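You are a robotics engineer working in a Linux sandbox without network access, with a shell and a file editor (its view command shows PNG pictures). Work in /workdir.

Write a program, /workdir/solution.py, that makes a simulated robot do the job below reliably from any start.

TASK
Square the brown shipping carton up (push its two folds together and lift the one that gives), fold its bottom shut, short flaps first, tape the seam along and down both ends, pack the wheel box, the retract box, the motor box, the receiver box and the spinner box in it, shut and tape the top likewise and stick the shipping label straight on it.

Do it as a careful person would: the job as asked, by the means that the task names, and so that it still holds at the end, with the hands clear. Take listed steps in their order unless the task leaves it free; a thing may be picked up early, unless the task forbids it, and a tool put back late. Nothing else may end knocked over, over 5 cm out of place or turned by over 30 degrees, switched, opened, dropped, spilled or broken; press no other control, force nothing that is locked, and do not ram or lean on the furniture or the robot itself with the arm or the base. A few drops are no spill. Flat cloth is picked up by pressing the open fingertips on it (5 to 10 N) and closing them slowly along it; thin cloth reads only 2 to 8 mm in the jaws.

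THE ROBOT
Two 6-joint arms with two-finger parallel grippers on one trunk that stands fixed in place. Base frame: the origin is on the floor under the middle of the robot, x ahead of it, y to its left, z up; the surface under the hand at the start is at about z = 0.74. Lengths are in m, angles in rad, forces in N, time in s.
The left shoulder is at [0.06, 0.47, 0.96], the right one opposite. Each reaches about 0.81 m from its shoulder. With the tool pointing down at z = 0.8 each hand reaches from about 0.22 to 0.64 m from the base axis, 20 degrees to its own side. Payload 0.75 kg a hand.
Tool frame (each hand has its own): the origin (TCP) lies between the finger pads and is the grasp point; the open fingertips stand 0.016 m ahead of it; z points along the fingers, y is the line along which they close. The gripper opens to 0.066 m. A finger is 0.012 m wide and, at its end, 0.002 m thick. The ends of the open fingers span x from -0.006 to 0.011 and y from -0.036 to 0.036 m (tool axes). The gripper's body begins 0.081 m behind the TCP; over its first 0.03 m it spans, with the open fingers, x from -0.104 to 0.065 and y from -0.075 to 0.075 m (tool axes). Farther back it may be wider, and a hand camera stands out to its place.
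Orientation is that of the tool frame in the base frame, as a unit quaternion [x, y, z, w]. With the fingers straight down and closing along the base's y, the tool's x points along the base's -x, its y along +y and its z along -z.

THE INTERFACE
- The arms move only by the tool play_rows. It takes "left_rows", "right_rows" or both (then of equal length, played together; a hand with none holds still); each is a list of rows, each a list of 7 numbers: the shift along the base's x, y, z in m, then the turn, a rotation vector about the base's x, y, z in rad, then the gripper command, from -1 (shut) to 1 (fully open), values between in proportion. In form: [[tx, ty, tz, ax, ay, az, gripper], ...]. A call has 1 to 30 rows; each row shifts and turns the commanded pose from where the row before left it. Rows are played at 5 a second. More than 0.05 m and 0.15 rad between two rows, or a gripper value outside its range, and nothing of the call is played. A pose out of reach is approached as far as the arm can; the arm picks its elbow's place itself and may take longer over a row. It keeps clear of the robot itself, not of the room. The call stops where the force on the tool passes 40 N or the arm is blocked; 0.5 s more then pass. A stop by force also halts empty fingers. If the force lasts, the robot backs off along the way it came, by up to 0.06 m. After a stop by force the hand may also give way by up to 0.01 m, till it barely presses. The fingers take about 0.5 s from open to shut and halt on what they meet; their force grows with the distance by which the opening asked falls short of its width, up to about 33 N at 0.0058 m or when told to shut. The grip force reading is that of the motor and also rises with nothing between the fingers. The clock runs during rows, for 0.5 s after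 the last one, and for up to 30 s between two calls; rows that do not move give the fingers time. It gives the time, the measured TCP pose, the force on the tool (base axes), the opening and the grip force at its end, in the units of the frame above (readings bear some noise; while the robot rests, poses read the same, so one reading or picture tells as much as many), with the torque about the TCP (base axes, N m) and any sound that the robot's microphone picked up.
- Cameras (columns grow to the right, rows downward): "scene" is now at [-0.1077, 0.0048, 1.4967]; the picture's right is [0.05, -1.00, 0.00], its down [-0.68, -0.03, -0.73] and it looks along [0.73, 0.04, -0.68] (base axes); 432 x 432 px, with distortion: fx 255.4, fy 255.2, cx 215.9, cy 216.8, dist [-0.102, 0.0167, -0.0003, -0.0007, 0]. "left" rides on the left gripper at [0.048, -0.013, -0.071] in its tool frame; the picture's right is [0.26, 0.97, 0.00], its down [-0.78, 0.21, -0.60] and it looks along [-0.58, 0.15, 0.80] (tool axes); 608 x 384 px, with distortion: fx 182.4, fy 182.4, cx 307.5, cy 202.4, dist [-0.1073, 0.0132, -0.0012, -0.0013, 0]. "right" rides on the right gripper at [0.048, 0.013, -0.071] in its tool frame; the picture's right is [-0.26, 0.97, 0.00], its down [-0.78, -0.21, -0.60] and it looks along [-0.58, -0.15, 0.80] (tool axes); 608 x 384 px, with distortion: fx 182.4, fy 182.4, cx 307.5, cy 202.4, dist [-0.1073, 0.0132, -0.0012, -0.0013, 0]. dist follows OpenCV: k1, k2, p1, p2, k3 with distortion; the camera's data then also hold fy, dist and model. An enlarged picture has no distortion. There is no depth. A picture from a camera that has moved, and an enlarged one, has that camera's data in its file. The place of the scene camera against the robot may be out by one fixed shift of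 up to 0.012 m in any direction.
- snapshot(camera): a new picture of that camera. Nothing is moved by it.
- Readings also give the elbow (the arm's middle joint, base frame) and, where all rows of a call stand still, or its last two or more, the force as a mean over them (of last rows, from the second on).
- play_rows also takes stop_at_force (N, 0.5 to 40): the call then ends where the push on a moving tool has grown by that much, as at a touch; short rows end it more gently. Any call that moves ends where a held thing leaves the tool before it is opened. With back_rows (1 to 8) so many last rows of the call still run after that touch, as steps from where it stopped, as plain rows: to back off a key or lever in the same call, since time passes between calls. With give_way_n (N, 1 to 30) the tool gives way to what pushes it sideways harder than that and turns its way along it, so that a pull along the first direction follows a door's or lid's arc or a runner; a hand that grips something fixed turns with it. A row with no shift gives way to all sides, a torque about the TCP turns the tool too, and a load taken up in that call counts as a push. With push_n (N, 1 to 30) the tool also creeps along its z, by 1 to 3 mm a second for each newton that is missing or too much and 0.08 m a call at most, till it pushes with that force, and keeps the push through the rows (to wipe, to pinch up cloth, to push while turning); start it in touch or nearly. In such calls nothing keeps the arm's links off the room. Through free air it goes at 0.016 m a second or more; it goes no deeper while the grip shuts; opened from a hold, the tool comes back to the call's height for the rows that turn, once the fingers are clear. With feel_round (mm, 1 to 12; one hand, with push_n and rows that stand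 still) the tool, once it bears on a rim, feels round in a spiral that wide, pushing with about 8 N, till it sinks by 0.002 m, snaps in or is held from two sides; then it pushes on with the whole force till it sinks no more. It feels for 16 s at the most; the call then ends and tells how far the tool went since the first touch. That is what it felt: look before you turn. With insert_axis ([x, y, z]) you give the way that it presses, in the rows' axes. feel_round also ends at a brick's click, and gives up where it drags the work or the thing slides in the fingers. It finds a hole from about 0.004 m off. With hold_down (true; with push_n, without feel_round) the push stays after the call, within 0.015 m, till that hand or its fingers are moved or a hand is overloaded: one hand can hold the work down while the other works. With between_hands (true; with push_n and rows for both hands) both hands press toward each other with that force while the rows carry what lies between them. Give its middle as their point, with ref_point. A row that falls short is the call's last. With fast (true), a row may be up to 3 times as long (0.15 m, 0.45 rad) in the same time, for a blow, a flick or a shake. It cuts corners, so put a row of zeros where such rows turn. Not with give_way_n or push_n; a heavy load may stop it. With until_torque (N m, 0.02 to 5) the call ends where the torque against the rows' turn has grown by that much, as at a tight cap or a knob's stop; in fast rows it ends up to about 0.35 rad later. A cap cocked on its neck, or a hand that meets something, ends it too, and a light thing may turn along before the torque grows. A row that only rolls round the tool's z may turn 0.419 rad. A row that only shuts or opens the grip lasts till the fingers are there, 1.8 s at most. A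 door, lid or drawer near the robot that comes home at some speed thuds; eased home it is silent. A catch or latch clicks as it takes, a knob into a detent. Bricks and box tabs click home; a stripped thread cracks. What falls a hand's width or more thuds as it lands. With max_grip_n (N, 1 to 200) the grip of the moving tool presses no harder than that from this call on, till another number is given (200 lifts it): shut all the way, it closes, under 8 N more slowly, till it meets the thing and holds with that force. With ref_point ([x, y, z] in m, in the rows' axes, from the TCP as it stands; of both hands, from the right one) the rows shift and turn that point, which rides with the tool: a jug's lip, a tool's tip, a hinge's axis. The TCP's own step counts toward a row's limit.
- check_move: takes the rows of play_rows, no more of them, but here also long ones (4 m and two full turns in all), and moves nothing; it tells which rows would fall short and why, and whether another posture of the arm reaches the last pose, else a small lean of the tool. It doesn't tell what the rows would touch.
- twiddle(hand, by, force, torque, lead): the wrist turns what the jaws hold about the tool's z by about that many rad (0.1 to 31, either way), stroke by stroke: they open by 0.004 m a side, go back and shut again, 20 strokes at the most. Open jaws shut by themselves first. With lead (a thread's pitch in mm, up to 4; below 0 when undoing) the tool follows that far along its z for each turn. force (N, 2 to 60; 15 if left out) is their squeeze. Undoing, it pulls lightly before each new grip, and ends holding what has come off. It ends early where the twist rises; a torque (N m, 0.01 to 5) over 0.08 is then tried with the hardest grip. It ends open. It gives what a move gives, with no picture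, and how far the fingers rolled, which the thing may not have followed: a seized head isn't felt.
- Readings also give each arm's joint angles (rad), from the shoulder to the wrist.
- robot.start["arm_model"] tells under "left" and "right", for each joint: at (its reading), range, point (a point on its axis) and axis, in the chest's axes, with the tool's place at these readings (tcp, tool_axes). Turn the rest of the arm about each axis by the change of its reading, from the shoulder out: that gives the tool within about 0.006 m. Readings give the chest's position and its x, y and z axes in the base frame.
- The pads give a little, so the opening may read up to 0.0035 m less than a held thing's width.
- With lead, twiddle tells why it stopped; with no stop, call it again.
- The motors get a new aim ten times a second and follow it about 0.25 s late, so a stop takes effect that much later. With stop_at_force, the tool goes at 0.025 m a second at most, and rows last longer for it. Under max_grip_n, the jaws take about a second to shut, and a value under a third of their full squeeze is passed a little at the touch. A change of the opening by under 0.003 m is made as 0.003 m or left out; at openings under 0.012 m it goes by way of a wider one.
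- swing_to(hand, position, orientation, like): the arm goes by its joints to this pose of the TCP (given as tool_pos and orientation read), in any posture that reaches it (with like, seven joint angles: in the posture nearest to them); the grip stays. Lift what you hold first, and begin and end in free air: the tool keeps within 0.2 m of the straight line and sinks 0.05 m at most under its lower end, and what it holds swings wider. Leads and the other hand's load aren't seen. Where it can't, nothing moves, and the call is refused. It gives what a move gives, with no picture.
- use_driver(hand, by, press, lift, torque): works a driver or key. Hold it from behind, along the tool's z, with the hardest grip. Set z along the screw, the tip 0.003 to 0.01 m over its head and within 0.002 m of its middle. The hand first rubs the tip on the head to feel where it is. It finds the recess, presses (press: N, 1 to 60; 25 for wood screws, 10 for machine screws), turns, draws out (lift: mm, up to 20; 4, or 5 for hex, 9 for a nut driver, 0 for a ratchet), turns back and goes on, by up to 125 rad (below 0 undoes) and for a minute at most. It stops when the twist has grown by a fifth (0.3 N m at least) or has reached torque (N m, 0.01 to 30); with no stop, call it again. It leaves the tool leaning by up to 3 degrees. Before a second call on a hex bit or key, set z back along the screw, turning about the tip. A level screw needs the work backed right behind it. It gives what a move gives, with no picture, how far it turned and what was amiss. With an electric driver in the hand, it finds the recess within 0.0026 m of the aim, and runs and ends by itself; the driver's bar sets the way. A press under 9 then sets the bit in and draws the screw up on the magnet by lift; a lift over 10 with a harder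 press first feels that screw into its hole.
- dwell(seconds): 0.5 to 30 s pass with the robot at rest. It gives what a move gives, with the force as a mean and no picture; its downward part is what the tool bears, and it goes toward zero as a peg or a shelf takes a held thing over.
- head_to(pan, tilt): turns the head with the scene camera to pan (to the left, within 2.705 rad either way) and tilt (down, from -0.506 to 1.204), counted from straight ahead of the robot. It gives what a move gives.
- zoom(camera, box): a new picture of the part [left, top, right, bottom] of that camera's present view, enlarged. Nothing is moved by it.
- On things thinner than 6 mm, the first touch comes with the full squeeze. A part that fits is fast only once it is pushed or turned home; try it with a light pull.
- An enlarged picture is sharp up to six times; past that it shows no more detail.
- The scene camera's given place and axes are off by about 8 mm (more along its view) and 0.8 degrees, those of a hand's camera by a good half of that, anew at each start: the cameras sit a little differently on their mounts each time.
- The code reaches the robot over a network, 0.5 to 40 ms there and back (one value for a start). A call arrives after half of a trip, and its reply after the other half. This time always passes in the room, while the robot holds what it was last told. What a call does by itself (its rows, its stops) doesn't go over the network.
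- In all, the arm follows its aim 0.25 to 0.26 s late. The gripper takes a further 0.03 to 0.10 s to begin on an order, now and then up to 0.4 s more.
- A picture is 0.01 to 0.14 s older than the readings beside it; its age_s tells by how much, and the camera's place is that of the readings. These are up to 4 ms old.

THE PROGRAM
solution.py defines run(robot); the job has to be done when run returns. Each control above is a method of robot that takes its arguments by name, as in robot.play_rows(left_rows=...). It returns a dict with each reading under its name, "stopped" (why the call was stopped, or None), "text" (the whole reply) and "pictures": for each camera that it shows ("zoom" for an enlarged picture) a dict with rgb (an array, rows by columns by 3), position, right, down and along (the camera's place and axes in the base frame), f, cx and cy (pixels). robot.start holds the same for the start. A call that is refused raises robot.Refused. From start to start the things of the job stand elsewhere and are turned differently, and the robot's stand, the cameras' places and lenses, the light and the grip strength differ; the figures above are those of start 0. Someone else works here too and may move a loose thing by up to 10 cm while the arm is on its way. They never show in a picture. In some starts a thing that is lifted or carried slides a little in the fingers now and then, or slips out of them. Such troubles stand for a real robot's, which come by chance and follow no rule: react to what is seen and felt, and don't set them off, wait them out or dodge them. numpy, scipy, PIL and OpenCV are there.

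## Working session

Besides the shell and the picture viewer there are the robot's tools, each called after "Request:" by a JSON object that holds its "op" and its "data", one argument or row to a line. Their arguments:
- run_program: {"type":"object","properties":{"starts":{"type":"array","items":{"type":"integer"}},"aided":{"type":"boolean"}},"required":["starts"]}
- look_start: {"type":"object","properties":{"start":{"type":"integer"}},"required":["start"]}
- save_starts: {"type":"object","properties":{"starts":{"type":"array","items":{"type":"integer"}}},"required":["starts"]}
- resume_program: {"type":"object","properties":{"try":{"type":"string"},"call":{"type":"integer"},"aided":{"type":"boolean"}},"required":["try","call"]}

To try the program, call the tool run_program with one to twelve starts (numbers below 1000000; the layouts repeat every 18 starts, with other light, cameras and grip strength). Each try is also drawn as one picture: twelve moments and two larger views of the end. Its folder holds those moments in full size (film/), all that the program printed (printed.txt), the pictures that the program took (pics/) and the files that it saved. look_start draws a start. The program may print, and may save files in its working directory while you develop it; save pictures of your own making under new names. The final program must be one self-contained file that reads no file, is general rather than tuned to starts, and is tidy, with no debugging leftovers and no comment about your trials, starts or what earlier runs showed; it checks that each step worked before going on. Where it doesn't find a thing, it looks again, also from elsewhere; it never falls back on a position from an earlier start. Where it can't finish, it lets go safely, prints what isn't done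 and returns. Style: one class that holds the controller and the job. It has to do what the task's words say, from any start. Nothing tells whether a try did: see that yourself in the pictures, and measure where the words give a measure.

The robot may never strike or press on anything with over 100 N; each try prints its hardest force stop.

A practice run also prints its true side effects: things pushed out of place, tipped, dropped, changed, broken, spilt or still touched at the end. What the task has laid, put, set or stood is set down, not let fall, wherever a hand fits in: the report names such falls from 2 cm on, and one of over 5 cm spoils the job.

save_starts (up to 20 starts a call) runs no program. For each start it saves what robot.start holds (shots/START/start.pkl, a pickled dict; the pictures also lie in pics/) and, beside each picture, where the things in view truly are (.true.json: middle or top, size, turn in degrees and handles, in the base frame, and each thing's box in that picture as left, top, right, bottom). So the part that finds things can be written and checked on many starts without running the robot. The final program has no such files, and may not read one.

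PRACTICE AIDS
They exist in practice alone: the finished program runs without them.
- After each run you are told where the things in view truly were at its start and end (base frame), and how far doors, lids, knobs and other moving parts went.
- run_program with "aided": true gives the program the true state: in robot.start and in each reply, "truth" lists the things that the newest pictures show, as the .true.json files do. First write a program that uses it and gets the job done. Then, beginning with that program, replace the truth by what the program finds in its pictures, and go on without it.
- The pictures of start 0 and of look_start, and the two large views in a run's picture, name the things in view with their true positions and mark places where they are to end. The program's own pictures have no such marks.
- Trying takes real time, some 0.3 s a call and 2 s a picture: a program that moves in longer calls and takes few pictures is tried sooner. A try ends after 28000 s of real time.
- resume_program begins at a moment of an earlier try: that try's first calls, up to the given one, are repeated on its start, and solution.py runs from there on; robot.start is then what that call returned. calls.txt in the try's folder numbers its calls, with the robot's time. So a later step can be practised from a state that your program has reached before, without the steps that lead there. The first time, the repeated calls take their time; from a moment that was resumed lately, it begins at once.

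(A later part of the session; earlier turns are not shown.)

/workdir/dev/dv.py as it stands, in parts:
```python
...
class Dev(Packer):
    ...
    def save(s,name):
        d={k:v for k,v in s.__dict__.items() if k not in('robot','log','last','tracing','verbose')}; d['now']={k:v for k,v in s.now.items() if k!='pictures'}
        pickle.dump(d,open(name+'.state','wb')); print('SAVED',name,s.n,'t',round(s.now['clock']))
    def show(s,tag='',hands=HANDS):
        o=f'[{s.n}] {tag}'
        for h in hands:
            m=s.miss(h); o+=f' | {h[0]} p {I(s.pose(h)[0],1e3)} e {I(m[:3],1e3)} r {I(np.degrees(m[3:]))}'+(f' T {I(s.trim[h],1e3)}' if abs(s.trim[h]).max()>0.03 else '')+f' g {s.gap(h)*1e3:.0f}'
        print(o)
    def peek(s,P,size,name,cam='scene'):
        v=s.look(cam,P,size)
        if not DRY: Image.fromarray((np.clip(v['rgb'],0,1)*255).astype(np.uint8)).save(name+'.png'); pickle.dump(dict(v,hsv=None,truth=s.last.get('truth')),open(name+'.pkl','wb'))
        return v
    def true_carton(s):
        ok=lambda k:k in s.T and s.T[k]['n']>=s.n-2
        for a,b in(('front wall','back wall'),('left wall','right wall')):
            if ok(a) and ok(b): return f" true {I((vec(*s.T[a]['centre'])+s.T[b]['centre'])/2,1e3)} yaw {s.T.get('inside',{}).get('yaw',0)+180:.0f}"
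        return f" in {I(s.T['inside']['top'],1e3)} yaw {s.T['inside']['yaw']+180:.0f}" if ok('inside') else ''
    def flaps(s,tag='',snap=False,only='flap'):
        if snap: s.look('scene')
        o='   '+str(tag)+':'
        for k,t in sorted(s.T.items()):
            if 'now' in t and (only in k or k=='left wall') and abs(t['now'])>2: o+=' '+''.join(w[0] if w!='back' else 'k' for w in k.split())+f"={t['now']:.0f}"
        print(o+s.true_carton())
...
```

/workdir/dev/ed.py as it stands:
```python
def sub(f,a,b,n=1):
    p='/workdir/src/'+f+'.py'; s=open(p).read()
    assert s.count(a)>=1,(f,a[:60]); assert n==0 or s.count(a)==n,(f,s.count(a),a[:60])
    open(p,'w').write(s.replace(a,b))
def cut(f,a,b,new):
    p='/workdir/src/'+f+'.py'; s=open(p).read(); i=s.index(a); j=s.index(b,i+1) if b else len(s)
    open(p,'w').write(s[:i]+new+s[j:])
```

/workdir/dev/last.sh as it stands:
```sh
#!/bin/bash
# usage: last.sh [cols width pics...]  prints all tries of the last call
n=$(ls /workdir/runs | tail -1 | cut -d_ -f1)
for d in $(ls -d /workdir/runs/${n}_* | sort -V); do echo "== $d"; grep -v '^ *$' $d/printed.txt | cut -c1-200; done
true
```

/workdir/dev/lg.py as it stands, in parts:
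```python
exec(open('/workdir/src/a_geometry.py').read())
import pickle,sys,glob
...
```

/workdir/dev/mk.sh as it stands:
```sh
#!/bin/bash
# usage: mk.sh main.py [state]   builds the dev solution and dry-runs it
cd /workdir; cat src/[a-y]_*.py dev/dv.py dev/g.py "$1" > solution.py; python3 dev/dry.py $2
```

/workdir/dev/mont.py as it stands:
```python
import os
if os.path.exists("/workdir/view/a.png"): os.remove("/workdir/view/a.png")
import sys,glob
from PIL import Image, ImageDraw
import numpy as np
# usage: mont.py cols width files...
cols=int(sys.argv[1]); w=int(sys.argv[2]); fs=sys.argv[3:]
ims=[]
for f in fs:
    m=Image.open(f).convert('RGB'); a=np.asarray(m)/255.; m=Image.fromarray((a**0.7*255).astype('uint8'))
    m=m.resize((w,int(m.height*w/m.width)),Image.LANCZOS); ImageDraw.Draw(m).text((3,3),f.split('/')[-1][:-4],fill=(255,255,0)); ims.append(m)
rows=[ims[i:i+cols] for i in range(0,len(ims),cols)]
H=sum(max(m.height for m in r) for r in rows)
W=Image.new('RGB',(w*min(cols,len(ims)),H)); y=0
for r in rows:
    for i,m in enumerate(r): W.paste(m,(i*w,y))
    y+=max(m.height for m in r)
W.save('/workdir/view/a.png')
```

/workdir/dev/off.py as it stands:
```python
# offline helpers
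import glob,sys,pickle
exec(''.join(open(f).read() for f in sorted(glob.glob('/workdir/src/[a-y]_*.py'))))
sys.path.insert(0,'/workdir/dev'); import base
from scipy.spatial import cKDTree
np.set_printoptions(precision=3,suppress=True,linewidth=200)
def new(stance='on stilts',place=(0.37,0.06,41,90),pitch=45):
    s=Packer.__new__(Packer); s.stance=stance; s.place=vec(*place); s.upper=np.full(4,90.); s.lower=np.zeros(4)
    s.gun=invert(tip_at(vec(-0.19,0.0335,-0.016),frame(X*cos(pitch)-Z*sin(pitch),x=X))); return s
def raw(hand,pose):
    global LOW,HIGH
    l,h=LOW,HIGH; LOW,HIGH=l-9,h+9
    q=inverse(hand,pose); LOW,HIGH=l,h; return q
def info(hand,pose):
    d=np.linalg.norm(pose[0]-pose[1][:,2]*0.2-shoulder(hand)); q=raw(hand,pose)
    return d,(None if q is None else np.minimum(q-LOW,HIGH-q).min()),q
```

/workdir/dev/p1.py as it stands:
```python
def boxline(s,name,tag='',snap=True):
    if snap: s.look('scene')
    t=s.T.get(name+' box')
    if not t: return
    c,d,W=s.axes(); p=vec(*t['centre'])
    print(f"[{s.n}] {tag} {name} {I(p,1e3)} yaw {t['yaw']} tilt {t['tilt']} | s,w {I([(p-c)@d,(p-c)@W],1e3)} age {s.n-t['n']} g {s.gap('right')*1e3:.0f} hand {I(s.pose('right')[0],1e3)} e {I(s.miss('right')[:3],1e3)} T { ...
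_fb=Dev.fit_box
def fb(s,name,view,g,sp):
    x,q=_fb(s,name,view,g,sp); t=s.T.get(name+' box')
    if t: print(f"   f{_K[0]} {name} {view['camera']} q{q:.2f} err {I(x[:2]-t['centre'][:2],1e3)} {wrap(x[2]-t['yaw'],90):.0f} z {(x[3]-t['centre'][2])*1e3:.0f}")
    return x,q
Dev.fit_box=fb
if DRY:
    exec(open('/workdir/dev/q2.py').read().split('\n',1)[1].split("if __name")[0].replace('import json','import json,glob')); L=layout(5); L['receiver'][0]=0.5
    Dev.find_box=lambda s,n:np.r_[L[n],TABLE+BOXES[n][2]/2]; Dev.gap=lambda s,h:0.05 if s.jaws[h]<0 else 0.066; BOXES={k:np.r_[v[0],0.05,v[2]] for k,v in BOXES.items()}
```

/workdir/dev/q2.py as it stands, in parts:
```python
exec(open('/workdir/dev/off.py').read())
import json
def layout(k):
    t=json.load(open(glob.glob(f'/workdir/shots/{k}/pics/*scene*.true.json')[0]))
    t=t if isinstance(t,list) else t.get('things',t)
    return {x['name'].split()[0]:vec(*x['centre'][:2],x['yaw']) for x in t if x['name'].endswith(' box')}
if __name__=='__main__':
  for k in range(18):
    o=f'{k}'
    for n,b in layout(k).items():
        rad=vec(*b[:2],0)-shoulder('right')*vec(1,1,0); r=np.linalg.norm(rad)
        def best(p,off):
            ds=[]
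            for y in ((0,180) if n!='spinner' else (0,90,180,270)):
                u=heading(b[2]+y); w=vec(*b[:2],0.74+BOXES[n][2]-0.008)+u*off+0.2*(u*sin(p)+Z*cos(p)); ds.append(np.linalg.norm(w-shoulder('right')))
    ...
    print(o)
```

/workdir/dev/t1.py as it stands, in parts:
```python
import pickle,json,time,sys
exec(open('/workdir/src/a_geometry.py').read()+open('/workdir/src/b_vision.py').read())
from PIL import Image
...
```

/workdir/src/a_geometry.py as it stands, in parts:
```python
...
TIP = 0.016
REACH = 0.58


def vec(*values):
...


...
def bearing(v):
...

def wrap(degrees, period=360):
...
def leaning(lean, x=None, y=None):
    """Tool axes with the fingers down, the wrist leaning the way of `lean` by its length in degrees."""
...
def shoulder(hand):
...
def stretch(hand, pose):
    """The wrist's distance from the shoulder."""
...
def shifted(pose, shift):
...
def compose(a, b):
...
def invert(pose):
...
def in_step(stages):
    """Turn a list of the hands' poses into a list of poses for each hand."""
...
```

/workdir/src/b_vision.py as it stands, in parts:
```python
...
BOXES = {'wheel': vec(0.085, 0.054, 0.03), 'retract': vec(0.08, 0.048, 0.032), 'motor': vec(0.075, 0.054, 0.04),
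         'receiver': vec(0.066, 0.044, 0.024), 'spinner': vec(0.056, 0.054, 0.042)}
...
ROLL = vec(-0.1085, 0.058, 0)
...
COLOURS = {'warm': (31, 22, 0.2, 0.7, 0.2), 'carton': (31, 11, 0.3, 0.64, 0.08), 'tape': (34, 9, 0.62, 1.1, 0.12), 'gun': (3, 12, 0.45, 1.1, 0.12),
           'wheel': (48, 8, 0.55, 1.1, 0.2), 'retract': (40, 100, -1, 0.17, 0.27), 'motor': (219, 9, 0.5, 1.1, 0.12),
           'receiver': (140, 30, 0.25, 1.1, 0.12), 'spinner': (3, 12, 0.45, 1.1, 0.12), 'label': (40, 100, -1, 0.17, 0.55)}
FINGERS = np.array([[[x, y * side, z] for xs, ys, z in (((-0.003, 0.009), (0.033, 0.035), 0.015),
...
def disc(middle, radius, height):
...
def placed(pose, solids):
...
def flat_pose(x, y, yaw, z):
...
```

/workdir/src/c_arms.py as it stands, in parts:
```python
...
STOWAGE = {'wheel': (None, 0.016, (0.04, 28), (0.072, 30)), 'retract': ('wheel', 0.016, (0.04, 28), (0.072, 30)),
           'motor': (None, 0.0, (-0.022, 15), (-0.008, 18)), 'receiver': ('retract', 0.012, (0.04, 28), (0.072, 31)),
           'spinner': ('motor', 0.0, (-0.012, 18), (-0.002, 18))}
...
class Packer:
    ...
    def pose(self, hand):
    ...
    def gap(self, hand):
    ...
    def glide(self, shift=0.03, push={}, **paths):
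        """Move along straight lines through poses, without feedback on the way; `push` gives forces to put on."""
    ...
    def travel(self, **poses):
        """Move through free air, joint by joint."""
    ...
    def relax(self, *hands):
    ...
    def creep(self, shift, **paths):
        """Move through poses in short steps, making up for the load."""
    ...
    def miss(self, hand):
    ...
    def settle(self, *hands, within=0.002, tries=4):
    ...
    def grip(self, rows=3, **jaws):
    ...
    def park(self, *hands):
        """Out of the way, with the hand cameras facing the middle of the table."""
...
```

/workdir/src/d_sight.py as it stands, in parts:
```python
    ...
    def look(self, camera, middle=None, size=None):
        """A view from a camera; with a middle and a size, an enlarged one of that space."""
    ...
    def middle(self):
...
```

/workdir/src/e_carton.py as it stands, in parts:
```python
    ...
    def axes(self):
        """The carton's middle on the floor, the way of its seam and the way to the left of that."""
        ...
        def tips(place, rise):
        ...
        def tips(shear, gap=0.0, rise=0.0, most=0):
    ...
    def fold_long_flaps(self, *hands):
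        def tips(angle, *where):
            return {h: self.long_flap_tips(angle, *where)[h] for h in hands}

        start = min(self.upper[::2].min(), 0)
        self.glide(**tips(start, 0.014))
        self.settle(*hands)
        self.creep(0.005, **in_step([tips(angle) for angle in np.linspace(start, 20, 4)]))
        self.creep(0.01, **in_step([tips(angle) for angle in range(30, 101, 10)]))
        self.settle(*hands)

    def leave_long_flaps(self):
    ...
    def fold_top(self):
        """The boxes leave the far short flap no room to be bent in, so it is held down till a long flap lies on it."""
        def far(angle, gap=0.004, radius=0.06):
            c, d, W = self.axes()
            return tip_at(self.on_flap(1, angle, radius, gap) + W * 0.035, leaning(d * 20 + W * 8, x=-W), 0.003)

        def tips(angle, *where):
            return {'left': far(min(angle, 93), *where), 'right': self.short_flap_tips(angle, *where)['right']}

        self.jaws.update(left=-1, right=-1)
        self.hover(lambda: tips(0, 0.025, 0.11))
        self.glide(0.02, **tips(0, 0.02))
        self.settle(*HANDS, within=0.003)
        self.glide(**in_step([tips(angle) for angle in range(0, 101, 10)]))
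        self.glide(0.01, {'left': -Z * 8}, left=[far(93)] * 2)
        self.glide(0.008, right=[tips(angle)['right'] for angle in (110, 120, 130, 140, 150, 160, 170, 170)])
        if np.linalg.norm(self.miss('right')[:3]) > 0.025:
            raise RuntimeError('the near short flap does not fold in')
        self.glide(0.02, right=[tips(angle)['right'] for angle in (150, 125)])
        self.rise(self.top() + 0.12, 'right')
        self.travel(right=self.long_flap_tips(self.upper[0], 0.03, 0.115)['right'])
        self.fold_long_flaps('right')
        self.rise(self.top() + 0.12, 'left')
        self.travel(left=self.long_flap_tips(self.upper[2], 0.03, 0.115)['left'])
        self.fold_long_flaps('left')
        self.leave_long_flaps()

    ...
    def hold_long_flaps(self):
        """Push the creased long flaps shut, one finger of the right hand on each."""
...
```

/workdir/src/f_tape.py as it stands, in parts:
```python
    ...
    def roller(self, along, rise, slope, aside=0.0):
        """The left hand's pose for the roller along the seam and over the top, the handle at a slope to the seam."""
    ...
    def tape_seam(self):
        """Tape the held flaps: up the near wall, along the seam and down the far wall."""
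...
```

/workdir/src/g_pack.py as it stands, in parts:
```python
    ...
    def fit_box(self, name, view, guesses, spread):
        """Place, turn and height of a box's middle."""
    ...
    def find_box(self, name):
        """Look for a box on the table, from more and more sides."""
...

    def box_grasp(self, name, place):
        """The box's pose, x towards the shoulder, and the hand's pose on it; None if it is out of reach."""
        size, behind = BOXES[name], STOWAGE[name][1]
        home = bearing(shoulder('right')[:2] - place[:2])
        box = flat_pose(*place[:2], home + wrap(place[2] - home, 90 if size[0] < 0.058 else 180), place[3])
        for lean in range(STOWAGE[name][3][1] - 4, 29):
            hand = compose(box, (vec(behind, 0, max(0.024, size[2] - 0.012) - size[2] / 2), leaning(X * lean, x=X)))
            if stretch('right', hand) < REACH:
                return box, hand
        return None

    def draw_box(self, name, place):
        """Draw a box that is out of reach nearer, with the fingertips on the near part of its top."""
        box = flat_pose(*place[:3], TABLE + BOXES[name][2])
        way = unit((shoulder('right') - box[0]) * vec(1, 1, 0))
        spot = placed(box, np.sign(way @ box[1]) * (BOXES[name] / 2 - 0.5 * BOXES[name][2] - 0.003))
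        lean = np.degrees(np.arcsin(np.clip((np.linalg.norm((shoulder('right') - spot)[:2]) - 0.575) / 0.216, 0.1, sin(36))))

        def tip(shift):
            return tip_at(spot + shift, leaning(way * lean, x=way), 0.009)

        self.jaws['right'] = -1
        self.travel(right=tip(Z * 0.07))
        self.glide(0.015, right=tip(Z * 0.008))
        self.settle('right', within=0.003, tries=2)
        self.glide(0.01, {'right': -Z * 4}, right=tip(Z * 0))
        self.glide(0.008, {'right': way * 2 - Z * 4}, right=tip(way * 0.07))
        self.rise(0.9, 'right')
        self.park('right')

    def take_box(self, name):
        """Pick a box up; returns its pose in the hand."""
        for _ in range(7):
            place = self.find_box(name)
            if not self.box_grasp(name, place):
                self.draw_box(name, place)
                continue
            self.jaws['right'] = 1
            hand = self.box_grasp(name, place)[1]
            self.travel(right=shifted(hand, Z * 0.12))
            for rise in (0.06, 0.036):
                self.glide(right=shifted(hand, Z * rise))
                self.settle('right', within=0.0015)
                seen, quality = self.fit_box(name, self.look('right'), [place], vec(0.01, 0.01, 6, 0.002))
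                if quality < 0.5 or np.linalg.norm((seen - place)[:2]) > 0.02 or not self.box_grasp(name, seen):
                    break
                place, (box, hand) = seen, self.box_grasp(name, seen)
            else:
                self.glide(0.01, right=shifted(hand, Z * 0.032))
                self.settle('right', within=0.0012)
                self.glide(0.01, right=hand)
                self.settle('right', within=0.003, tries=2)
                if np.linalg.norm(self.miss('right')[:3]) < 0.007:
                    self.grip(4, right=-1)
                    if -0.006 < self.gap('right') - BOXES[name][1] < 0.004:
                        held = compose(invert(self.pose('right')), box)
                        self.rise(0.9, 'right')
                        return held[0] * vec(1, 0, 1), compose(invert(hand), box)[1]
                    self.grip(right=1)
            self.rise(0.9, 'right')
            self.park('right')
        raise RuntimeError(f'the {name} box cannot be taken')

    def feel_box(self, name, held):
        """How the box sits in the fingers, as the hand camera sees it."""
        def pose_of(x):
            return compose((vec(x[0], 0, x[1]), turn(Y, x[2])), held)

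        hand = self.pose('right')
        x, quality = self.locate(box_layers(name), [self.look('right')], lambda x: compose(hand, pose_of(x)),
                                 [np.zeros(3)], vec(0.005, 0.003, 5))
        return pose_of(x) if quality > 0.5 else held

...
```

```bash
cd /workdir; dev/last.sh | cut -c1-150 | head -24; python3 dev/mont.py 3 450 $(ls runs/063_start5/fit*.jpg | head -6)
```

```text
== /workdir/runs/063_start5
   f1 receiver scene q1.00 err -6,6 0 z -1
   f2 receiver right q0.96 err -1,6 0 z -5
   f3 receiver scene q1.00 err -6,7 0 z -1
   f4 receiver right q0.61 err 3,20 2 z -9
   f5 receiver scene q1.00 err -7,7 1 z -0
   f6 receiver right q0.96 err -1,6 0 z -5
   f7 receiver scene q1.00 err -6,6 0 z -1
   f8 receiver right q1.00 err -2,6 0 z -5
   f9 receiver scene q1.00 err -6,6 0 z -1
   f10 receiver right q0.96 err -2,7 1 z -5
   f11 receiver scene q1.00 err -6,6 0 z -1
   f12 receiver right q0.98 err -2,6 1 z -6
   f13 receiver scene q1.00 err -6,6 0 z -1
   f14 receiver right q0.98 err -1,7 0 z -4
Traceback (most recent call last):
  File "solution.py", line 1338, in run
    try: main(robot,S)
         ~~~~^^^^^^^^^
  File "solution.py", line 1376, in main
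    held=s.take_box(name); boxline(s,name,'taken'); s.save('got_'+name)
  File "solution.py", line 1225, in take_box
    raise RuntimeError(f'the {name} box cannot be taken')
RuntimeError: the receiver box cannot be taken
```

View /workdir/view/a.png

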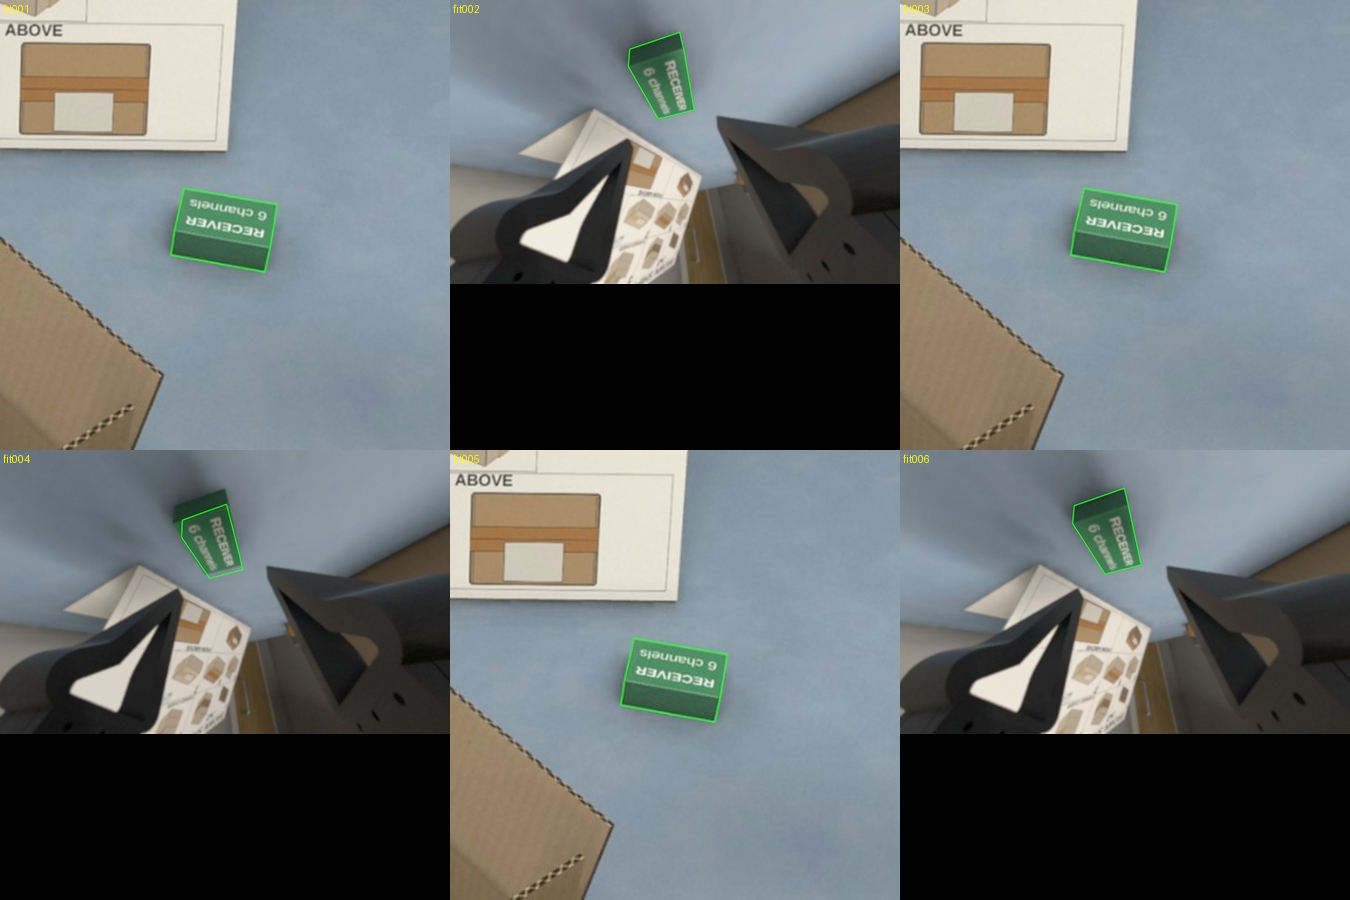

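```bash
cd /workdir; python3 - <<'E'
exec(open('/workdir/dev/ed.py').read())
sub('b_vision',"'receiver': (140, 30, 0.25, 1.1, 0.12)","'receiver': (140, 30, 0.27, 1.1, 0.08)")
sub('b_vision',"'motor': (219, 9, 0.5, 1.1, 0.12)","'motor': (219, 10, 0.48, 1.1, 0.08)")
cut('g_pack','    def box_grasp','    def draw_box','''    def box_grasp(self, name, place):
        """The box's pose, x towards the shoulder, and the hand's pose on it, leaning as much as the reach asks for."""
        size, behind = BOXES[name], STOWAGE[name][1]
        home = bearing(shoulder('right')[:2] - place[:2])
        box = flat_pose(*place[:2], home + wrap(place[2] - home, 90 if size[0] < 0.058 else 180), place[3])
        for lean in range(STOWAGE[name][3][1] - 4, 29):
            hand = compose(box, (vec(behind, 0, max(0.024, size[2] - 0.012) - size[2] / 2), leaning(X * lean, x=X)))
            if stretch('right', hand) < 0.56:
                break
        return box, hand

''')
cut('g_pack','    def take_box','    def feel_box','''    def take_box(self, name):
        """Pick a box up; returns its pose in the hand."""
        for _ in range(7):
            place = self.find_box(name)
            box, hand = self.box_grasp(name, place)
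            if stretch('right', hand) > 0.574:
                self.draw_box(name, place)
                continue
            self.jaws['right'] = 1
            self.travel(right=shifted(hand, Z * 0.11))
            for rise in (0.06, 0.036):
                self.glide(right=shifted(hand, Z * rise))
                self.settle('right', within=0.0015)
                seen, quality = self.fit_box(name, self.look('right'), [place], vec(0.008, 0.008, 6, 0.002))
                if quality < 0.55 or np.linalg.norm((seen - place)[:2]) > 0.018:
                    break
                place, (box, hand) = seen, self.box_grasp(name, seen)
            else:
                self.glide(0.01, right=shifted(hand, Z * 0.032))
                self.settle('right', within=0.0012)
                self.glide(0.01, right=hand)
                self.settle('right', within=0.003, tries=2)
                if np.linalg.norm(self.miss('right')[:3]) < 0.007:
                    self.grip(4, right=-1)
                    if -0.006 < self.gap('right') - BOXES[name][1] < 0.004:
                        held = compose(invert(self.pose('right')), box)
                        self.rise(0.87, 'right')
                        return held[0] * vec(1, 0, 1), compose(invert(hand), box)[1]
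                    self.grip(right=1)
            self.rise(0.87, 'right')
            self.park('right')
        raise RuntimeError(f'the {name} box cannot be taken')

''')
sub('a_geometry',"REACH = 0.58\n","")
E
dev/mk.sh dev/m7.py 062_start5/motor
```

```text
dry ok 625
```

Request:
{"op": "resume_program", "data": {
  "try": "062_start5",
  "call": 510,
  "aided": true
}}

```text
start 5: the program ran to its end; ended at 672 s after 130 calls; force stops 1, the hardest at 40 N; side effects: spares carton left top is still touched; spares carton front top is still touched; picture: runs/064_start5/film.png
truly, at the start (base frame, m): wheel box middle [0.549, -0.226, 0.755], turned 5.0 degrees; brown shipping carton inside top [0.39, 0.105, 0.828], turned -90.0 degrees; retract box middle [0.455, -0.412, 0.756], turned -5.0 degrees; motor box middle [0.296, -0.28, 0.76], turned 18.0 degrees; receiver box middle [0.636, -0.187, 0.752], turned 76.0 degrees; spinner box middle [0.356, -0.363, 0.761], turned -173.0 degrees; shipping label middle [0.52, 0.465, 0.815], turned -90.0 degrees; brown shipping carton left wall middle [0.435, 0.14, 0.749], turned to 2.0 degrees (shut 90.0, open 0.0); brown shipping carton left bottom flap middle [0.345, 0.14, 0.749], turned to 0.0 degrees (shut 90.0, open 0.0); brown shipping carton front bottom flap middle [0.341, 0.105, 0.742], turned to 0.0 degrees (shut 90.0, open 0.0); brown shipping carton left top flap middle [0.525, 0.14, 0.749], turned to 0.0 degrees (shut 90.0, open 0.0); red tape gun middle [0.454, 0.33, 0.769], turned 0.0 degrees; brown shipping carton back bottom flap middle [0.341, -0.065, 0.752], turned to 0.0 degrees (shut 90.0, open 0.0); brown shipping carton back wall middle [0.435, -0.065, 0.752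], turned to 178.0 degrees (shut 90.0, open 0.0); brown shipping carton back top flap middle [0.529, -0.065, 0.752], turned to 0.0 degrees (shut 90.0, open 0.0); label feeder middle [0.546, 0.465, 0.777], turned -90.0 degrees
truly, at the end (base frame, m): brown shipping carton middle [0.422, -0.008, 0.8], turned -142.0 degrees; wheel box middle [0.433, 0.1, 0.767], turned 37.0 degrees; retract box middle [0.431, 0.099, 0.798], turned 37.0 degrees; motor box middle [0.365, 0.054, 0.768], turned 37.0 degrees; receiver box middle [0.429, 0.102, 0.825], turned 37.0 degrees; spinner box middle [0.37, 0.059, 0.809], turned -144.0 degrees; shipping label middle [0.52, 0.465, 0.815], turned -90.0 degrees; brown shipping carton front top flap middle [0.394, 0.028, 0.849], turned to 90.3 degrees (shut 90.0, open 0.0); brown shipping carton left top flap middle [0.429, 0.109, 0.841], turned to 93.6 degrees (shut 90.0, open 0.0); brown shipping carton left wall middle [0.464, 0.135, 0.797], turned to 89.1 degrees (shut 90.0, open 0.0); brown shipping carton right top flap middle [0.304, 0.014, 0.843], turned to 90.7 degrees (shut 90.0, open 0.0); brown shipping carton back top flap middle [0.301, 0.143, 0.883], turned to -21.4 degrees (shut 90.0, open 0.0); brown shipping carton back wall middle [0.313, 0.128, 0.793], turned to 90.9 degrees (shut 90.0, open 0.0); brown shipping carton left bottom flap middle [0.431, 0.106, 0.75], turned to 89.6 degrees (shut 90.0, open 0.0); brown shipping carton front bottom flap middle [0.397, 0.024, 0.746], turned to 86.9 degrees (shut 90.0, open 0.0); brown shipping carton back bottom flap middle [0.341, 0.092, 0.742], turned to 87.1 degrees (shut 90.0, open 0.0)
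truly, parts that move: brown shipping carton left wall turns from 90 (shut) to 0 (open) degrees: 2 at the start, 2 to 89.6 on the way, 89.1 at the end; brown shipping carton left bottom flap turns from 90 (shut) to 0 (open) degrees: 0 at the start, 0 to 89.6 on the way, 89.6 at the end; brown shipping carton front bottom flap turns from 90 (shut) to 0 (open) degrees: 0 at the start, 0 to 86.9 on the way, 86.9 at the end; brown shipping carton left top flap turns from 90 (shut) to 0 (open) degrees: 0 at the start, -1.1 to 93.7 on the way, 93.6 at the end; brown shipping carton back bottom flap turns from 90 (shut) to 0 (open) degrees: 0 at the start, 0 to 87.1 on the way, 87.1 at the end; brown shipping carton back wall turns from 90 (shut) to 0 (open) degrees: 178 at the start, 90.4 to 178 on the way, 90.9 at the end; brown shipping carton back top flap turns from 90 (shut) to 0 (open) degrees: 0 at the start, -21.6 to 0 on the way, -21.4 at the end; brown shipping carton right top flap turns from 90 (shut) to 0 (open) degrees: 0.6 at the start, 0.6 to 155.9 on the way, 90.7 at the end
```

```bash
cd /workdir; dev/last.sh | cut -c1-170 | sed 's/kbf=8. fbf=8. lbf=9. //' | head -50; r=$(ls -d runs/* | tail -1); python3 dev/mont.py 3 450 $r/{in_spinner,pre_r,post_r,pre_l,post_l,folded}.png
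```

```text
== /workdir/runs/064_start5
   f1 receiver scene q1.00 err -7,7 1 z 0
   f2 receiver scene q1.00 err -5,7 -0 z -1
   f3 receiver right q0.96 err -2,5 0 z -4
   f4 receiver right q0.96 err -2,6 0 z -5
[543] taken receiver 567,-220,849 yaw 77.0 tilt 2 | s,w -30,-343 age 0 g 42 hand 562,-224,856 e -3,0,-14 T 0,0,0,0,0,0
SAVED got_receiver 543 t 569
   [546] f5 see1 q0.88 373,64,39,90 u -18,-1,-16,2: kbf=87 ktf=-22 fbf=87 ftf=-13 lbf=90 lw=90 rbf=90 true 373,61,797 yaw 40
[560] stowed receiver 433,103,825 yaw 39.0 tilt 3 | s,w 71,-7 age 0 g 66 hand 330,-378,1061 e -0,2,1 T 0,0,0,0,0,0
SAVED receiver 560 t 589
   f7 spinner scene q1.00 err -1,6 -0 z -1
   f8 spinner right q1.00 err -1,3 -0 z -4
   f9 spinner right q1.00 err -2,2 0 z -6
[576] taken spinner 354,-362,867 yaw -173.0 tilt 1 | s,w -284,-318 age 0 g 52 hand 352,-358,869 e -2,3,-1 T 0,0,0,0,0,0
SAVED got_spinner 576 t 600
   [579] f10 see1 q0.83 374,64,39,90 u -17,-2,-16,2: kbf=87 ktf=-22 fbf=87 ftf=-13 lbf=90 lw=90 rbf=90 true 373,60,797 yaw 40
[594] stowed spinner 377,57,809 yaw -141.0 tilt 6 | s,w -2,-7 age 0 g 66 hand 330,-376,1060 e -0,4,0 T 0,0,0,0,0,0
SAVED spinner 594 t 622
   [598] f12 see3 q0.86 372,62,40,91 u -15,-2,-18,2: kbf=87 ktf=-21 fbf=87 ftf=-13 lbf=90 lw=90 rbf=90 in 372,62,753 yaw 40
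SAVED packed 598 t 622
   [601] f13 see1 q0.86 373,63,39,91 u -15,-1,-17,2: kbf=87 ktf=-21 fbf=87 ftf=-13 lbf=90 lw=90 rbf=90 true 373,60,797 yaw 40
[611] pre | l p 397,138,853 e -2,3,-4 r 0,1,1 T -12,-24,44,33,-45,-34 g 0 | r p 468,-59,950 e 1,1,-10 r -1,0,-1 g 0
   pre: kbf=87 ktf=-21 fbf=87 ftf=-13 lbf=90 ltf=94 lw=90 rbf=90 rtf=83 in 372,56,752 yaw 39
  <640 play_rows> stopped in row 1 (right hand): the force on the tool passed its limit at 40 N (the readings are from after the stop); the commanded pose is now the meas
s
    self.settle(*hands)
    ~~~~~~~~~~~^^^^^^^^
  File "solution.py", line 519, in settle
    self.drive({h: [self.goal[h]] for h in late})
    ~~~~~~~~~~^^^^^^^^^^^^^^^^^^^^^^^^^^^^^^^^^^^
  File "solution.py", line 453, in drive
    raise RuntimeError(f'a move was cut short ({reply["stopped"]})')
RuntimeError: a move was cut short (stopped in row 1 (right hand): the force on the tool passed its limit at 40 N (the readings are from after the stop); the commanded poTraceback (most recent call last):
  File "/workdir/dev/mont.py", line 10, in <module>
    m=Image.open(f).convert('RGB'); a=np.asarray(m)/255.; m=Image.fromarray((a**0.7*255).astype('uint8'))
      ~~~~~~~~~~^^^
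    fp = builtins.open(filename, "rb")
FileNotFoundError: [Errno 2] No such file or directory: 'runs/064_start5/pre_r.png'
```

```bash
cd /workdir; python3 - <<'E'
exec(open('/workdir/dev/ed.py').read())
sub('e_carton',"""        self.creep(0.01, **in_step([tips(angle) for angle in range(30, 101, 10)]))
        self.settle(*hands)
""","""        self.creep(0.01, **in_step([tips(angle) for angle in range(30, 81, 10)]))
        self.relax(*hands)
        self.glide(0.01, dict.fromkeys(hands, -Z * 9), **in_step([tips(90), tips(95), tips(95)]))
""")
sub('e_carton',"self.glide(0.008, right=[tips(angle)['right'] for angle in (110, 120, 130, 140, 150, 160, 170, 170)])",
"self.glide(0.008, right=[tips(angle)['right'] for angle in (110, 120, 130, 140)])\n        self.glide(0.008, {'right': -self.axes()[1] * 5}, right=[tips(angle)['right'] for angle in (150, 160, 170, 170)])")
E
cat dev/p1.py - > dev/m7.py <<'E'
def main(robot,S):
    s=Dev(robot,'064_start5/packed'); S.append(s)
    f=s.fold_long_flaps
    def g(*h):
        s.show('pre'); s.flaps('pre',True,'top flap'); s.peek(s.middle(),0.45,'pre_'+h[0]); f(*h); s.show('post'); s.flaps('post',True,'top flap'); s.peek(s.middle(),0.45,'post_'+h[0])
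    s.fold_long_flaps=g; s.fold_top(); del s.fold_long_flaps; s.save('folded'); s.peek(s.middle(),0.45,'folded')
    s.hold_long_flaps(); s.save('held');  s.peek(s.middle(),0.45,'held')
    s.verbose=True; s.tape_seam(); s.save('taped'); s.peek(s.middle(),0.4,'taped')
E
dev/mk.sh dev/m7.py 064_start5/packed
```

```text
DRY Traceback (most recent call last):
  File "/workdir/solution.py", line 1339, in run
    try: main(robot,S)
         ~~~~^^^^^^^^^
  File "/workdir/solution.py", line 1381, in main
    s.verbose=True; s.tape_seam(); s.save('taped'); s.peek(s.middle(),0.4,'taped')
                    ~~~~~~~~~~~^^
  File "/workdir/solution.py", line 1111, in tape_seam
    self.take_gun()
    ~~~~~~~~~~~~~^^
  File "/workdir/solution.py", line 1044, in take_gun
    raise RuntimeError('the tape gun cannot be taken')
RuntimeError: the tape gun cannot be taken

dry ok 701
```

```bash
cd /workdir; sed -i 's/Dev.gap=lambda s,h:0.05 if/Dev.gap=lambda s,h:(0.05 if h=="right" else 0.022) if/' dev/p1.py dev/m7.py; dev/mk.sh dev/m7.py 064_start5/packed; cat > /tmp/r.py <<'E'
exec(open('/workdir/dev/off.py').read())
s=new('upright',(0.37,0.06,41,90),42)
for m in ((-0.17,0,95,0.12),(-0.16,-0.035,110),(-0.15,-0.046,122),(-0.136,-0.046,122),(0.136,-0.05,29)):
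    G=compose(s.roller(*m),s.gun); D=placed(G,disc(ROLL,0.055,0.048)); print(m,placed(G,ROLL),'low',D[D[:,2].argmin()],'back',D[D[:,0].argmin()])
E
python3 /tmp/r.py
```

```text
DRY 681 left q [ 0.62  0.29  2.41 -1.84  0.35 -0.78] [ 0.58  0.19  2.34 -1.02  0.29 -1.65]
DRY 740 left q [ 0.58  0.18  2.34 -0.98  0.3  -1.69] [ 0.62  0.26  2.41 -1.76  0.34 -0.86]
dry ok 746
(-0.17, 0, 95, 0.12) [ 0.112 -0.005  0.952] low [ 0.132 -0.02   0.898] back [ 0.055 -0.023  0.948]
(-0.16, -0.035, 110) [ 0.18  -0.105  0.897] low [ 0.199 -0.12   0.842] back [ 0.123 -0.123  0.892]
(-0.15, -0.046, 122) [ 0.176 -0.108  0.865] low [ 0.193 -0.125  0.81 ] back [ 0.119 -0.126  0.863]
(-0.136, -0.046, 122) [ 0.187 -0.099  0.865] low [ 0.204 -0.116  0.81 ] back [ 0.13  -0.117  0.863]
(0.136, -0.05, 29) [0.523 0.193 0.903] low [0.538 0.174 0.848] back [0.466 0.175 0.904]
```

Request:
{"op": "resume_program", "data": {
  "try": "064_start5",
  "call": 598,
  "aided": true
}}

```text
start 5: the program ran to its end; ended at 766 s after 134 calls; force stops 1, the hardest at 41 N; side effects: spares carton back top is still touched; tape gun is still touched; spares carton front top is still touched; picture: runs/065_start5/film.png
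truly, at the start (base frame, m): wheel box middle [0.549, -0.226, 0.755], turned 5.0 degrees; brown shipping carton inside top [0.39, 0.105, 0.828], turned -90.0 degrees; retract box middle [0.455, -0.412, 0.756], turned -5.0 degrees; motor box middle [0.296, -0.28, 0.76], turned 18.0 degrees; receiver box middle [0.636, -0.187, 0.752], turned 76.0 degrees; spinner box middle [0.356, -0.363, 0.761], turned -173.0 degrees; shipping label middle [0.52, 0.465, 0.815], turned -90.0 degrees; brown shipping carton left wall middle [0.435, 0.14, 0.749], turned to 2.0 degrees (shut 90.0, open 0.0); brown shipping carton left bottom flap middle [0.345, 0.14, 0.749], turned to 0.0 degrees (shut 90.0, open 0.0); brown shipping carton front bottom flap middle [0.341, 0.105, 0.742], turned to 0.0 degrees (shut 90.0, open 0.0); brown shipping carton left top flap middle [0.525, 0.14, 0.749], turned to 0.0 degrees (shut 90.0, open 0.0); red tape gun middle [0.454, 0.33, 0.769], turned 0.0 degrees; brown shipping carton back bottom flap middle [0.341, -0.065, 0.752], turned to 0.0 degrees (shut 90.0, open 0.0); brown shipping carton back wall middle [0.435, -0.065, 0.752], turned to 178.0 degrees (shut 90.0, open 0.0); brown shipping carton back top flap middle [0.529, -0.065, 0.752], turned to 0.0 degrees (shut 90.0, open 0.0); label feeder middle [0.546, 0.465, 0.777], turned -90.0 degrees
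truly, at the end (base frame, m): brown shipping carton middle [0.423, -0.014, 0.794], turned -144.0 degrees; receiver box middle [0.435, 0.094, 0.824], turned 35.0 degrees; spinner box middle [0.375, 0.053, 0.808], turned -145.0 degrees; shipping label middle [0.52, 0.465, 0.815], turned -90.0 degrees; brown shipping carton back top flap middle [0.345, 0.091, 0.86], turned to 73.3 degrees (shut 90.0, open 0.0); red tape gun middle [0.155, -0.101, 0.922], turned 33.0 degrees; brown shipping carton left top flap middle [0.435, 0.101, 0.843], turned to 88.9 degrees (shut 90.0, open 0.0); brown shipping carton front top flap middle [0.4, 0.018, 0.858], turned to 73.0 degrees (shut 90.0, open 0.0); brown shipping carton back wall middle [0.319, 0.125, 0.798], turned to 90.5 degrees (shut 90.0, open 0.0); brown shipping carton right top flap middle [0.308, 0.008, 0.843], turned to 89.0 degrees (shut 90.0, open 0.0); brown shipping carton left wall middle [0.469, 0.128, 0.796], turned to 89.5 degrees (shut 90.0, open 0.0); brown shipping carton left bottom flap middle [0.434, 0.103, 0.749], turned to 89.6 degrees (shut 90.0, open 0.0); brown shipping carton back bottom flap middle [0.344, 0.091, 0.744], turned to 87.7 degrees (shut 90.0, open 0.0); brown shipping carton right wall middle [0.273, -0.017, 0.796], turned to 89.5 degrees (shut 90.0, open 0.0); label feeder middle [0.546, 0.465, 0.777], turned -90.0 degrees; carton leaflet middle [0.824, 0.01, 0.873], turned -90.0 degrees
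truly, parts that move: brown shipping carton left wall turns from 90 (shut) to 0 (open) degrees: 2 at the start, 2 to 89.6 on the way, 89.5 at the end; brown shipping carton left bottom flap turns from 90 (shut) to 0 (open) degrees: 0 at the start, 0 to 89.6 on the way, 89.6 at the end; brown shipping carton front bottom flap turns from 90 (shut) to 0 (open) degrees: 0 at the start, 0 to 87.2 on the way, 87.2 at the end; brown shipping carton left top flap turns from 90 (shut) to 0 (open) degrees: 0 at the start, -1.1 to 93.8 on the way, 88.9 at the end; brown shipping carton back bottom flap turns from 90 (shut) to 0 (open) degrees: 0 at the start, 0 to 87.7 on the way, 87.7 at the end; brown shipping carton back wall turns from 90 (shut) to 0 (open) degrees: 178 at the start, 90.4 to 178 on the way, 90.5 at the end; brown shipping carton back top flap turns from 90 (shut) to 0 (open) degrees: 0 at the start, -21.6 to 90.3 on the way, 73.3 at the end; brown shipping carton right top flap turns from 90 (shut) to 0 (open) degrees: 0.6 at the start, 0.6 to 169.7 on the way, 89 at the end
```

```bash
cd /workdir; dev/last.sh | cut -c1-170 | sed 's/kbf=8. fbf=8. lbf=9. //' | head -60; r=$(ls -d runs/* | tail -1); python3 dev/mont.py 4 380 $(ls $r/{pre_r,post_r,pre_l,post_l,folded,held,taped}.png 2>/dev/null)
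```

```text
== /workdir/runs/065_start5
   [601] f1 see1 q0.81 373,64,39,91 u -16,-1,-16,2: kbf=87 ktf=-21 fbf=87 ftf=-13 lbf=90 lw=90 rbf=90 true 373,60,797 yaw 40
[612] pre | l p 396,138,852 e -3,2,-5 r 0,1,-0 T -13,-22,44,33,-45,-40 g 0 | r p 467,-58,950 e 1,2,-10 r -1,0,-1 g 0
   pre: ktf=-21 ftf=-13 ltf=94 lw=90 rtf=89 in 369,53,752 yaw 39
[638] post | l p 395,139,852 e -3,3,-4 r 0,1,-0 T -13,-22,44,33,-45,-40 g 0 | r p 380,38,860 e -13,7,4 r -0,1,1 g 0
   post: ktf=-21 ftf=90 ltf=94 lw=90 rtf=93
[642] pre | l p 278,186,966 e 0,-1,6 r 0,-1,1 g 0 | r p 389,34,857 e -4,3,1 r -0,0,-0 g 0
   pre: ktf=-21 ftf=90 ltf=90 lw=90 rtf=91
[668] post | l p 353,98,861 e 2,3,4 r 1,-0,1 g 0 | r p 390,34,857 e -3,3,1 r -0,0,-0 g 0
   post: ktf=90 ftf=90 ltf=90 lw=90 rtf=91
   [675] f2 see3 q0.83 367,60,37,91 u 53,88,47,91: kbf=87 ktf=46 fbf=87 ftf=52 lbf=90 ltf=88 lw=90 rbf=90 rtf=89
SAVED folded 675 t 703
   [678] f3 see1 q0.89 367,62,37,91 u 53,88,48,91: kbf=87 ktf=46 fbf=87 ftf=52 lbf=90 ltf=88 lw=90 rbf=90 rtf=89 true 369,58,797 yaw 39
   [690] f4 see1 q0.88 372,60,36,90 u 87,90,84,90: kbf=87 ktf=73 fbf=87 ftf=72 lbf=90 ltf=89 lw=90 rbf=90 rtf=89 true 371,56,796 yaw 39
SAVED held 690 t 716
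[717] -136,-46,122,2,0 | s -145 w -0 z -25 phi 120 tau 0.1 yaw -0.6 err -7,-0,21 g 22
[719] -136,-46,122,4,0 | s -142 w 6 z -27 phi 118 tau -1.0 yaw -2.7 err -12,3,19 g 22
[721] -136,-30,122,4,0 | s -140 w 10 z -30 phi 116 tau -2.9 yaw -2.7 err -18,-3,17 g 23
  <732 play_rows> stopped in row 2 (left hand): the force on the tool passed its limit at 41 N (the readings are from after the stop); the commanded pose is now the measu
^^^^^^^^^^^^^^^^^^^^^^^^^^^^^^^^^^^^^^^^^^^^^
  File "solution.py", line 470, in glide
    self.drive(self.route(paths, shift, 0.12), push)
    ~~~~~~~~~~^^^^^^^^^^^^^^^^^^^^^^^^^^^^^^^^^^^^^^
  File "solution.py", line 453, in drive
    raise RuntimeError(f'a move was cut short ({reply["stopped"]})')
RuntimeError: a move was cut short (stopped in row 2 (left hand): the force on the tool passed its limit at 41 N (the readings are from after the stop); the commanded pos
```

View /workdir/view/a.png

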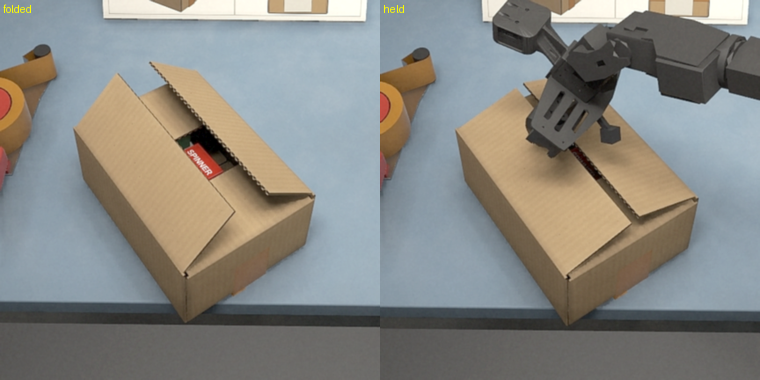

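```bash
cd /workdir; cat dev/lg.py | head -20; python3 dev/lg.py 065_start5 680 690 065_start5/held | cut -c1-150;  python3 dev/lg.py 065_start5 708 732 065_start5/held | cut -c1-150; python3 dev/mont.py 2 600 $(ls runs/065_start5/film/* | tail -2) $(ls runs/065_start5/fit*.jpg | tail -2)
```

```text
exec(open('/workdir/src/a_geometry.py').read())
import pickle,sys,glob
run,a,b=sys.argv[1],int(sys.argv[2]),int(sys.argv[3])
st=sorted(glob.glob(f'/workdir/runs/{sys.argv[4] if len(sys.argv)>4 else run}/*.state'))
if st: bias=pickle.load(open(st[0],'rb'))['bias']
else:
    l=[l for l in open(f'/workdir/runs/{run}/printed.txt') if l.startswith('calib')][-1].split('|')
    bias={h:np.array(eval(l[i+1]))/1e3 for i,h in enumerate(HANDS)}
I=lambda v,k=1:','.join(f'{x*k:.0f}' for x in v)
for n,aim,goal,r in pickle.load(open(f'/workdir/runs/{run}/log2.pkl','rb')):
    if a<=n<=b:
        o=str(n)
        for h in HANDS:
            p,R=forward(h,np.delete(r[h+'_joint angles'],2)+bias[h]); g,G=forward(h,goal[h]); tip=p+R[:,2]*TIP
            o+=f" | {h[0]} {I(tip,1e3)} e {I(tip-g-G[:,2]*TIP,1e3)} r {I(np.degrees(rotvec_of(R@G.T)))} F {I(r[h+'_contact_force'])} g{r[h+'_finger_gap']*1e3:.0f}"
        print(o)Traceback (most recent call last):
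  File "/workdir/dev/lg.py", line 7, in <module>
    l=[l for l in open(f'/workdir/runs/{run}/printed.txt') if l.startswith('calib')][-1].split('|')
      ~~~~~~~~~~~~~~~~~~~~~~~~~~~~~~~~~~~~~~~~~~~~~~~~~~~~~~~~~~~~~~~~~~~~~~~~~~~~~~^^^^
IndexError: list index out of range
Traceback (most recent call last):
  File "/workdir/dev/lg.py", line 7, in <module>
    l=[l for l in open(f'/workdir/runs/{run}/printed.txt') if l.startswith('calib')][-1].split('|')
      ~~~~~~~~~~~~~~~~~~~~~~~~~~~~~~~~~~~~~~~~~~~~~~~~~~~~~~~~~~~~~~~~~~~~~~~~~~~~~~^^^^
IndexError: list index out of range
```

View /workdir/view/a.png

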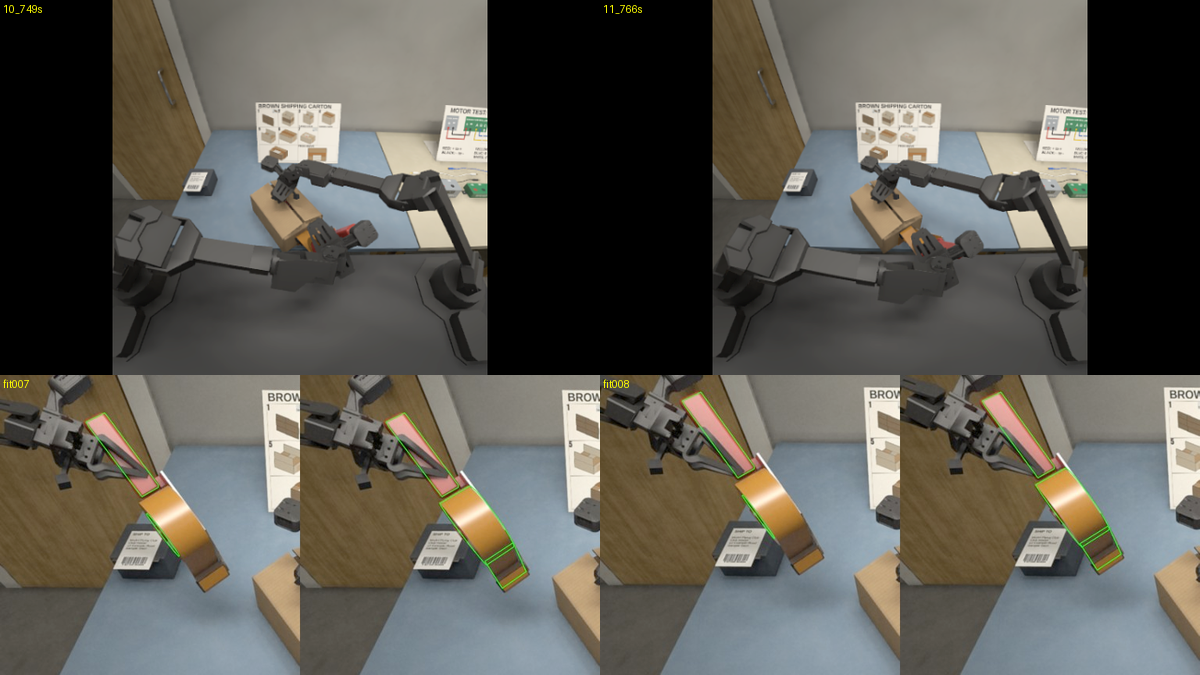

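```bash
cd /workdir; python3 dev/lg.py 065_start5 680 690 | sed 's/| l [^|]*//';  python3 dev/lg.py 065_start5 708 732 | sed 's/| r [^|]*$//'; grep -n "heard\|<7" runs/065_start5/printed.txt | cut -c1-120; grep -n "hassis\|trunk" dev/*.py | head -5
```

```text
680 | r 398,88,920 e 1,-1,-5 r -0,1,-1 F 9,14,-1 g66
681 | r 398,87,924 e 1,-1,-1 r -0,0,-0 F 4,5,-3 g66
682 | r 399,89,920 e 2,-0,8 r 1,-0,0 F -4,-4,0 g66
683 | r 396,92,902 e -1,2,2 r 0,-0,0 F 0,1,3 g66
684 | r 393,92,893 e -4,2,-0 r 0,0,1 F 1,3,4 g55
685 | r 393,94,887 e -4,3,3 r 1,0,0 F 0,3,6 g44
686 | r 391,94,876 e -6,4,1 r 0,-0,1 F -3,1,8 g35
687 | r 391,96,870 e -6,6,5 r 1,-0,1 F -3,3,10 g30
688 | r 392,97,869 e -5,6,13 r 2,-0,0 F -6,1,19 g30
689 | r 392,96,869 e -5,5,14 r 1,-0,0 F -6,-2,22 g30
708 | l 297,313,1066 e 1,0,4 r 1,2,-0 F 2,-1,-8 g22 
709 | l 411,314,1095 e 2,-2,2 r -1,1,-0 F 8,0,-3 g22 
711 | l 152,-119,969 e -1,-5,17 r 0,-1,-2 F 1,8,8 g22 
712 | l 153,-120,969 e 0,-6,17 r -1,-2,-2 F -0,-1,16 g22 
713 | l 153,-118,968 e 0,-3,17 r -2,-1,-0 F 1,4,22 g22 
714 | l 152,-119,967 e -1,-4,15 r -2,-1,-0 F -1,-5,30 g22 
715 | l 153,-116,962 e 1,-2,11 r -1,-0,-0 F -0,-5,35 g22 
716 | l 166,-105,956 e 3,1,4 r -2,1,1 F -4,-17,32 g22 
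718 | l 173,-101,955 e 9,5,3 r -1,1,2 F -0,4,29 g22 
720 | l 180,-95,953 e 16,11,-15 r 1,2,4 F 0,-3,16 g23 
722 | l 165,138,1028 e -8,2,-38 r 3,7,4 F -0,-6,-2 g22 
723 | l 412,319,1079 e 3,-5,-16 r -5,11,4 F -7,-0,-5 g22 
724 | l 412,323,1090 e 3,-1,-5 r -1,2,-0 F 2,1,-6 g22 
725 | l 408,324,1095 e -0,-0,-0 r 0,-0,-1 F 6,1,-5 g22 
727 | l 153,-100,952 e 2,-4,19 r 1,-2,-4 F 0,10,8 g22 
728 | l 153,-100,952 e 3,-5,19 r -0,-2,-2 F -0,-0,19 g22 
729 | l 153,-99,951 e 2,-3,18 r -2,-1,-0 F -1,-2,29 g22 
730 | l 150,-98,948 e 0,-3,15 r -2,-0,-0 F 0,10,34 g23 
731 | l 151,-97,941 e 1,-1,8 r -1,0,0 F 1,13,35 g22 
732 | l 151,-96,944 e -10,-9,11 r -1,0,0 F 1,11,-1 g22 
18:  <732 play_rows> stopped in row 2 (left hand): the force on the tool passed its limit at 41 N (the readings are from
```

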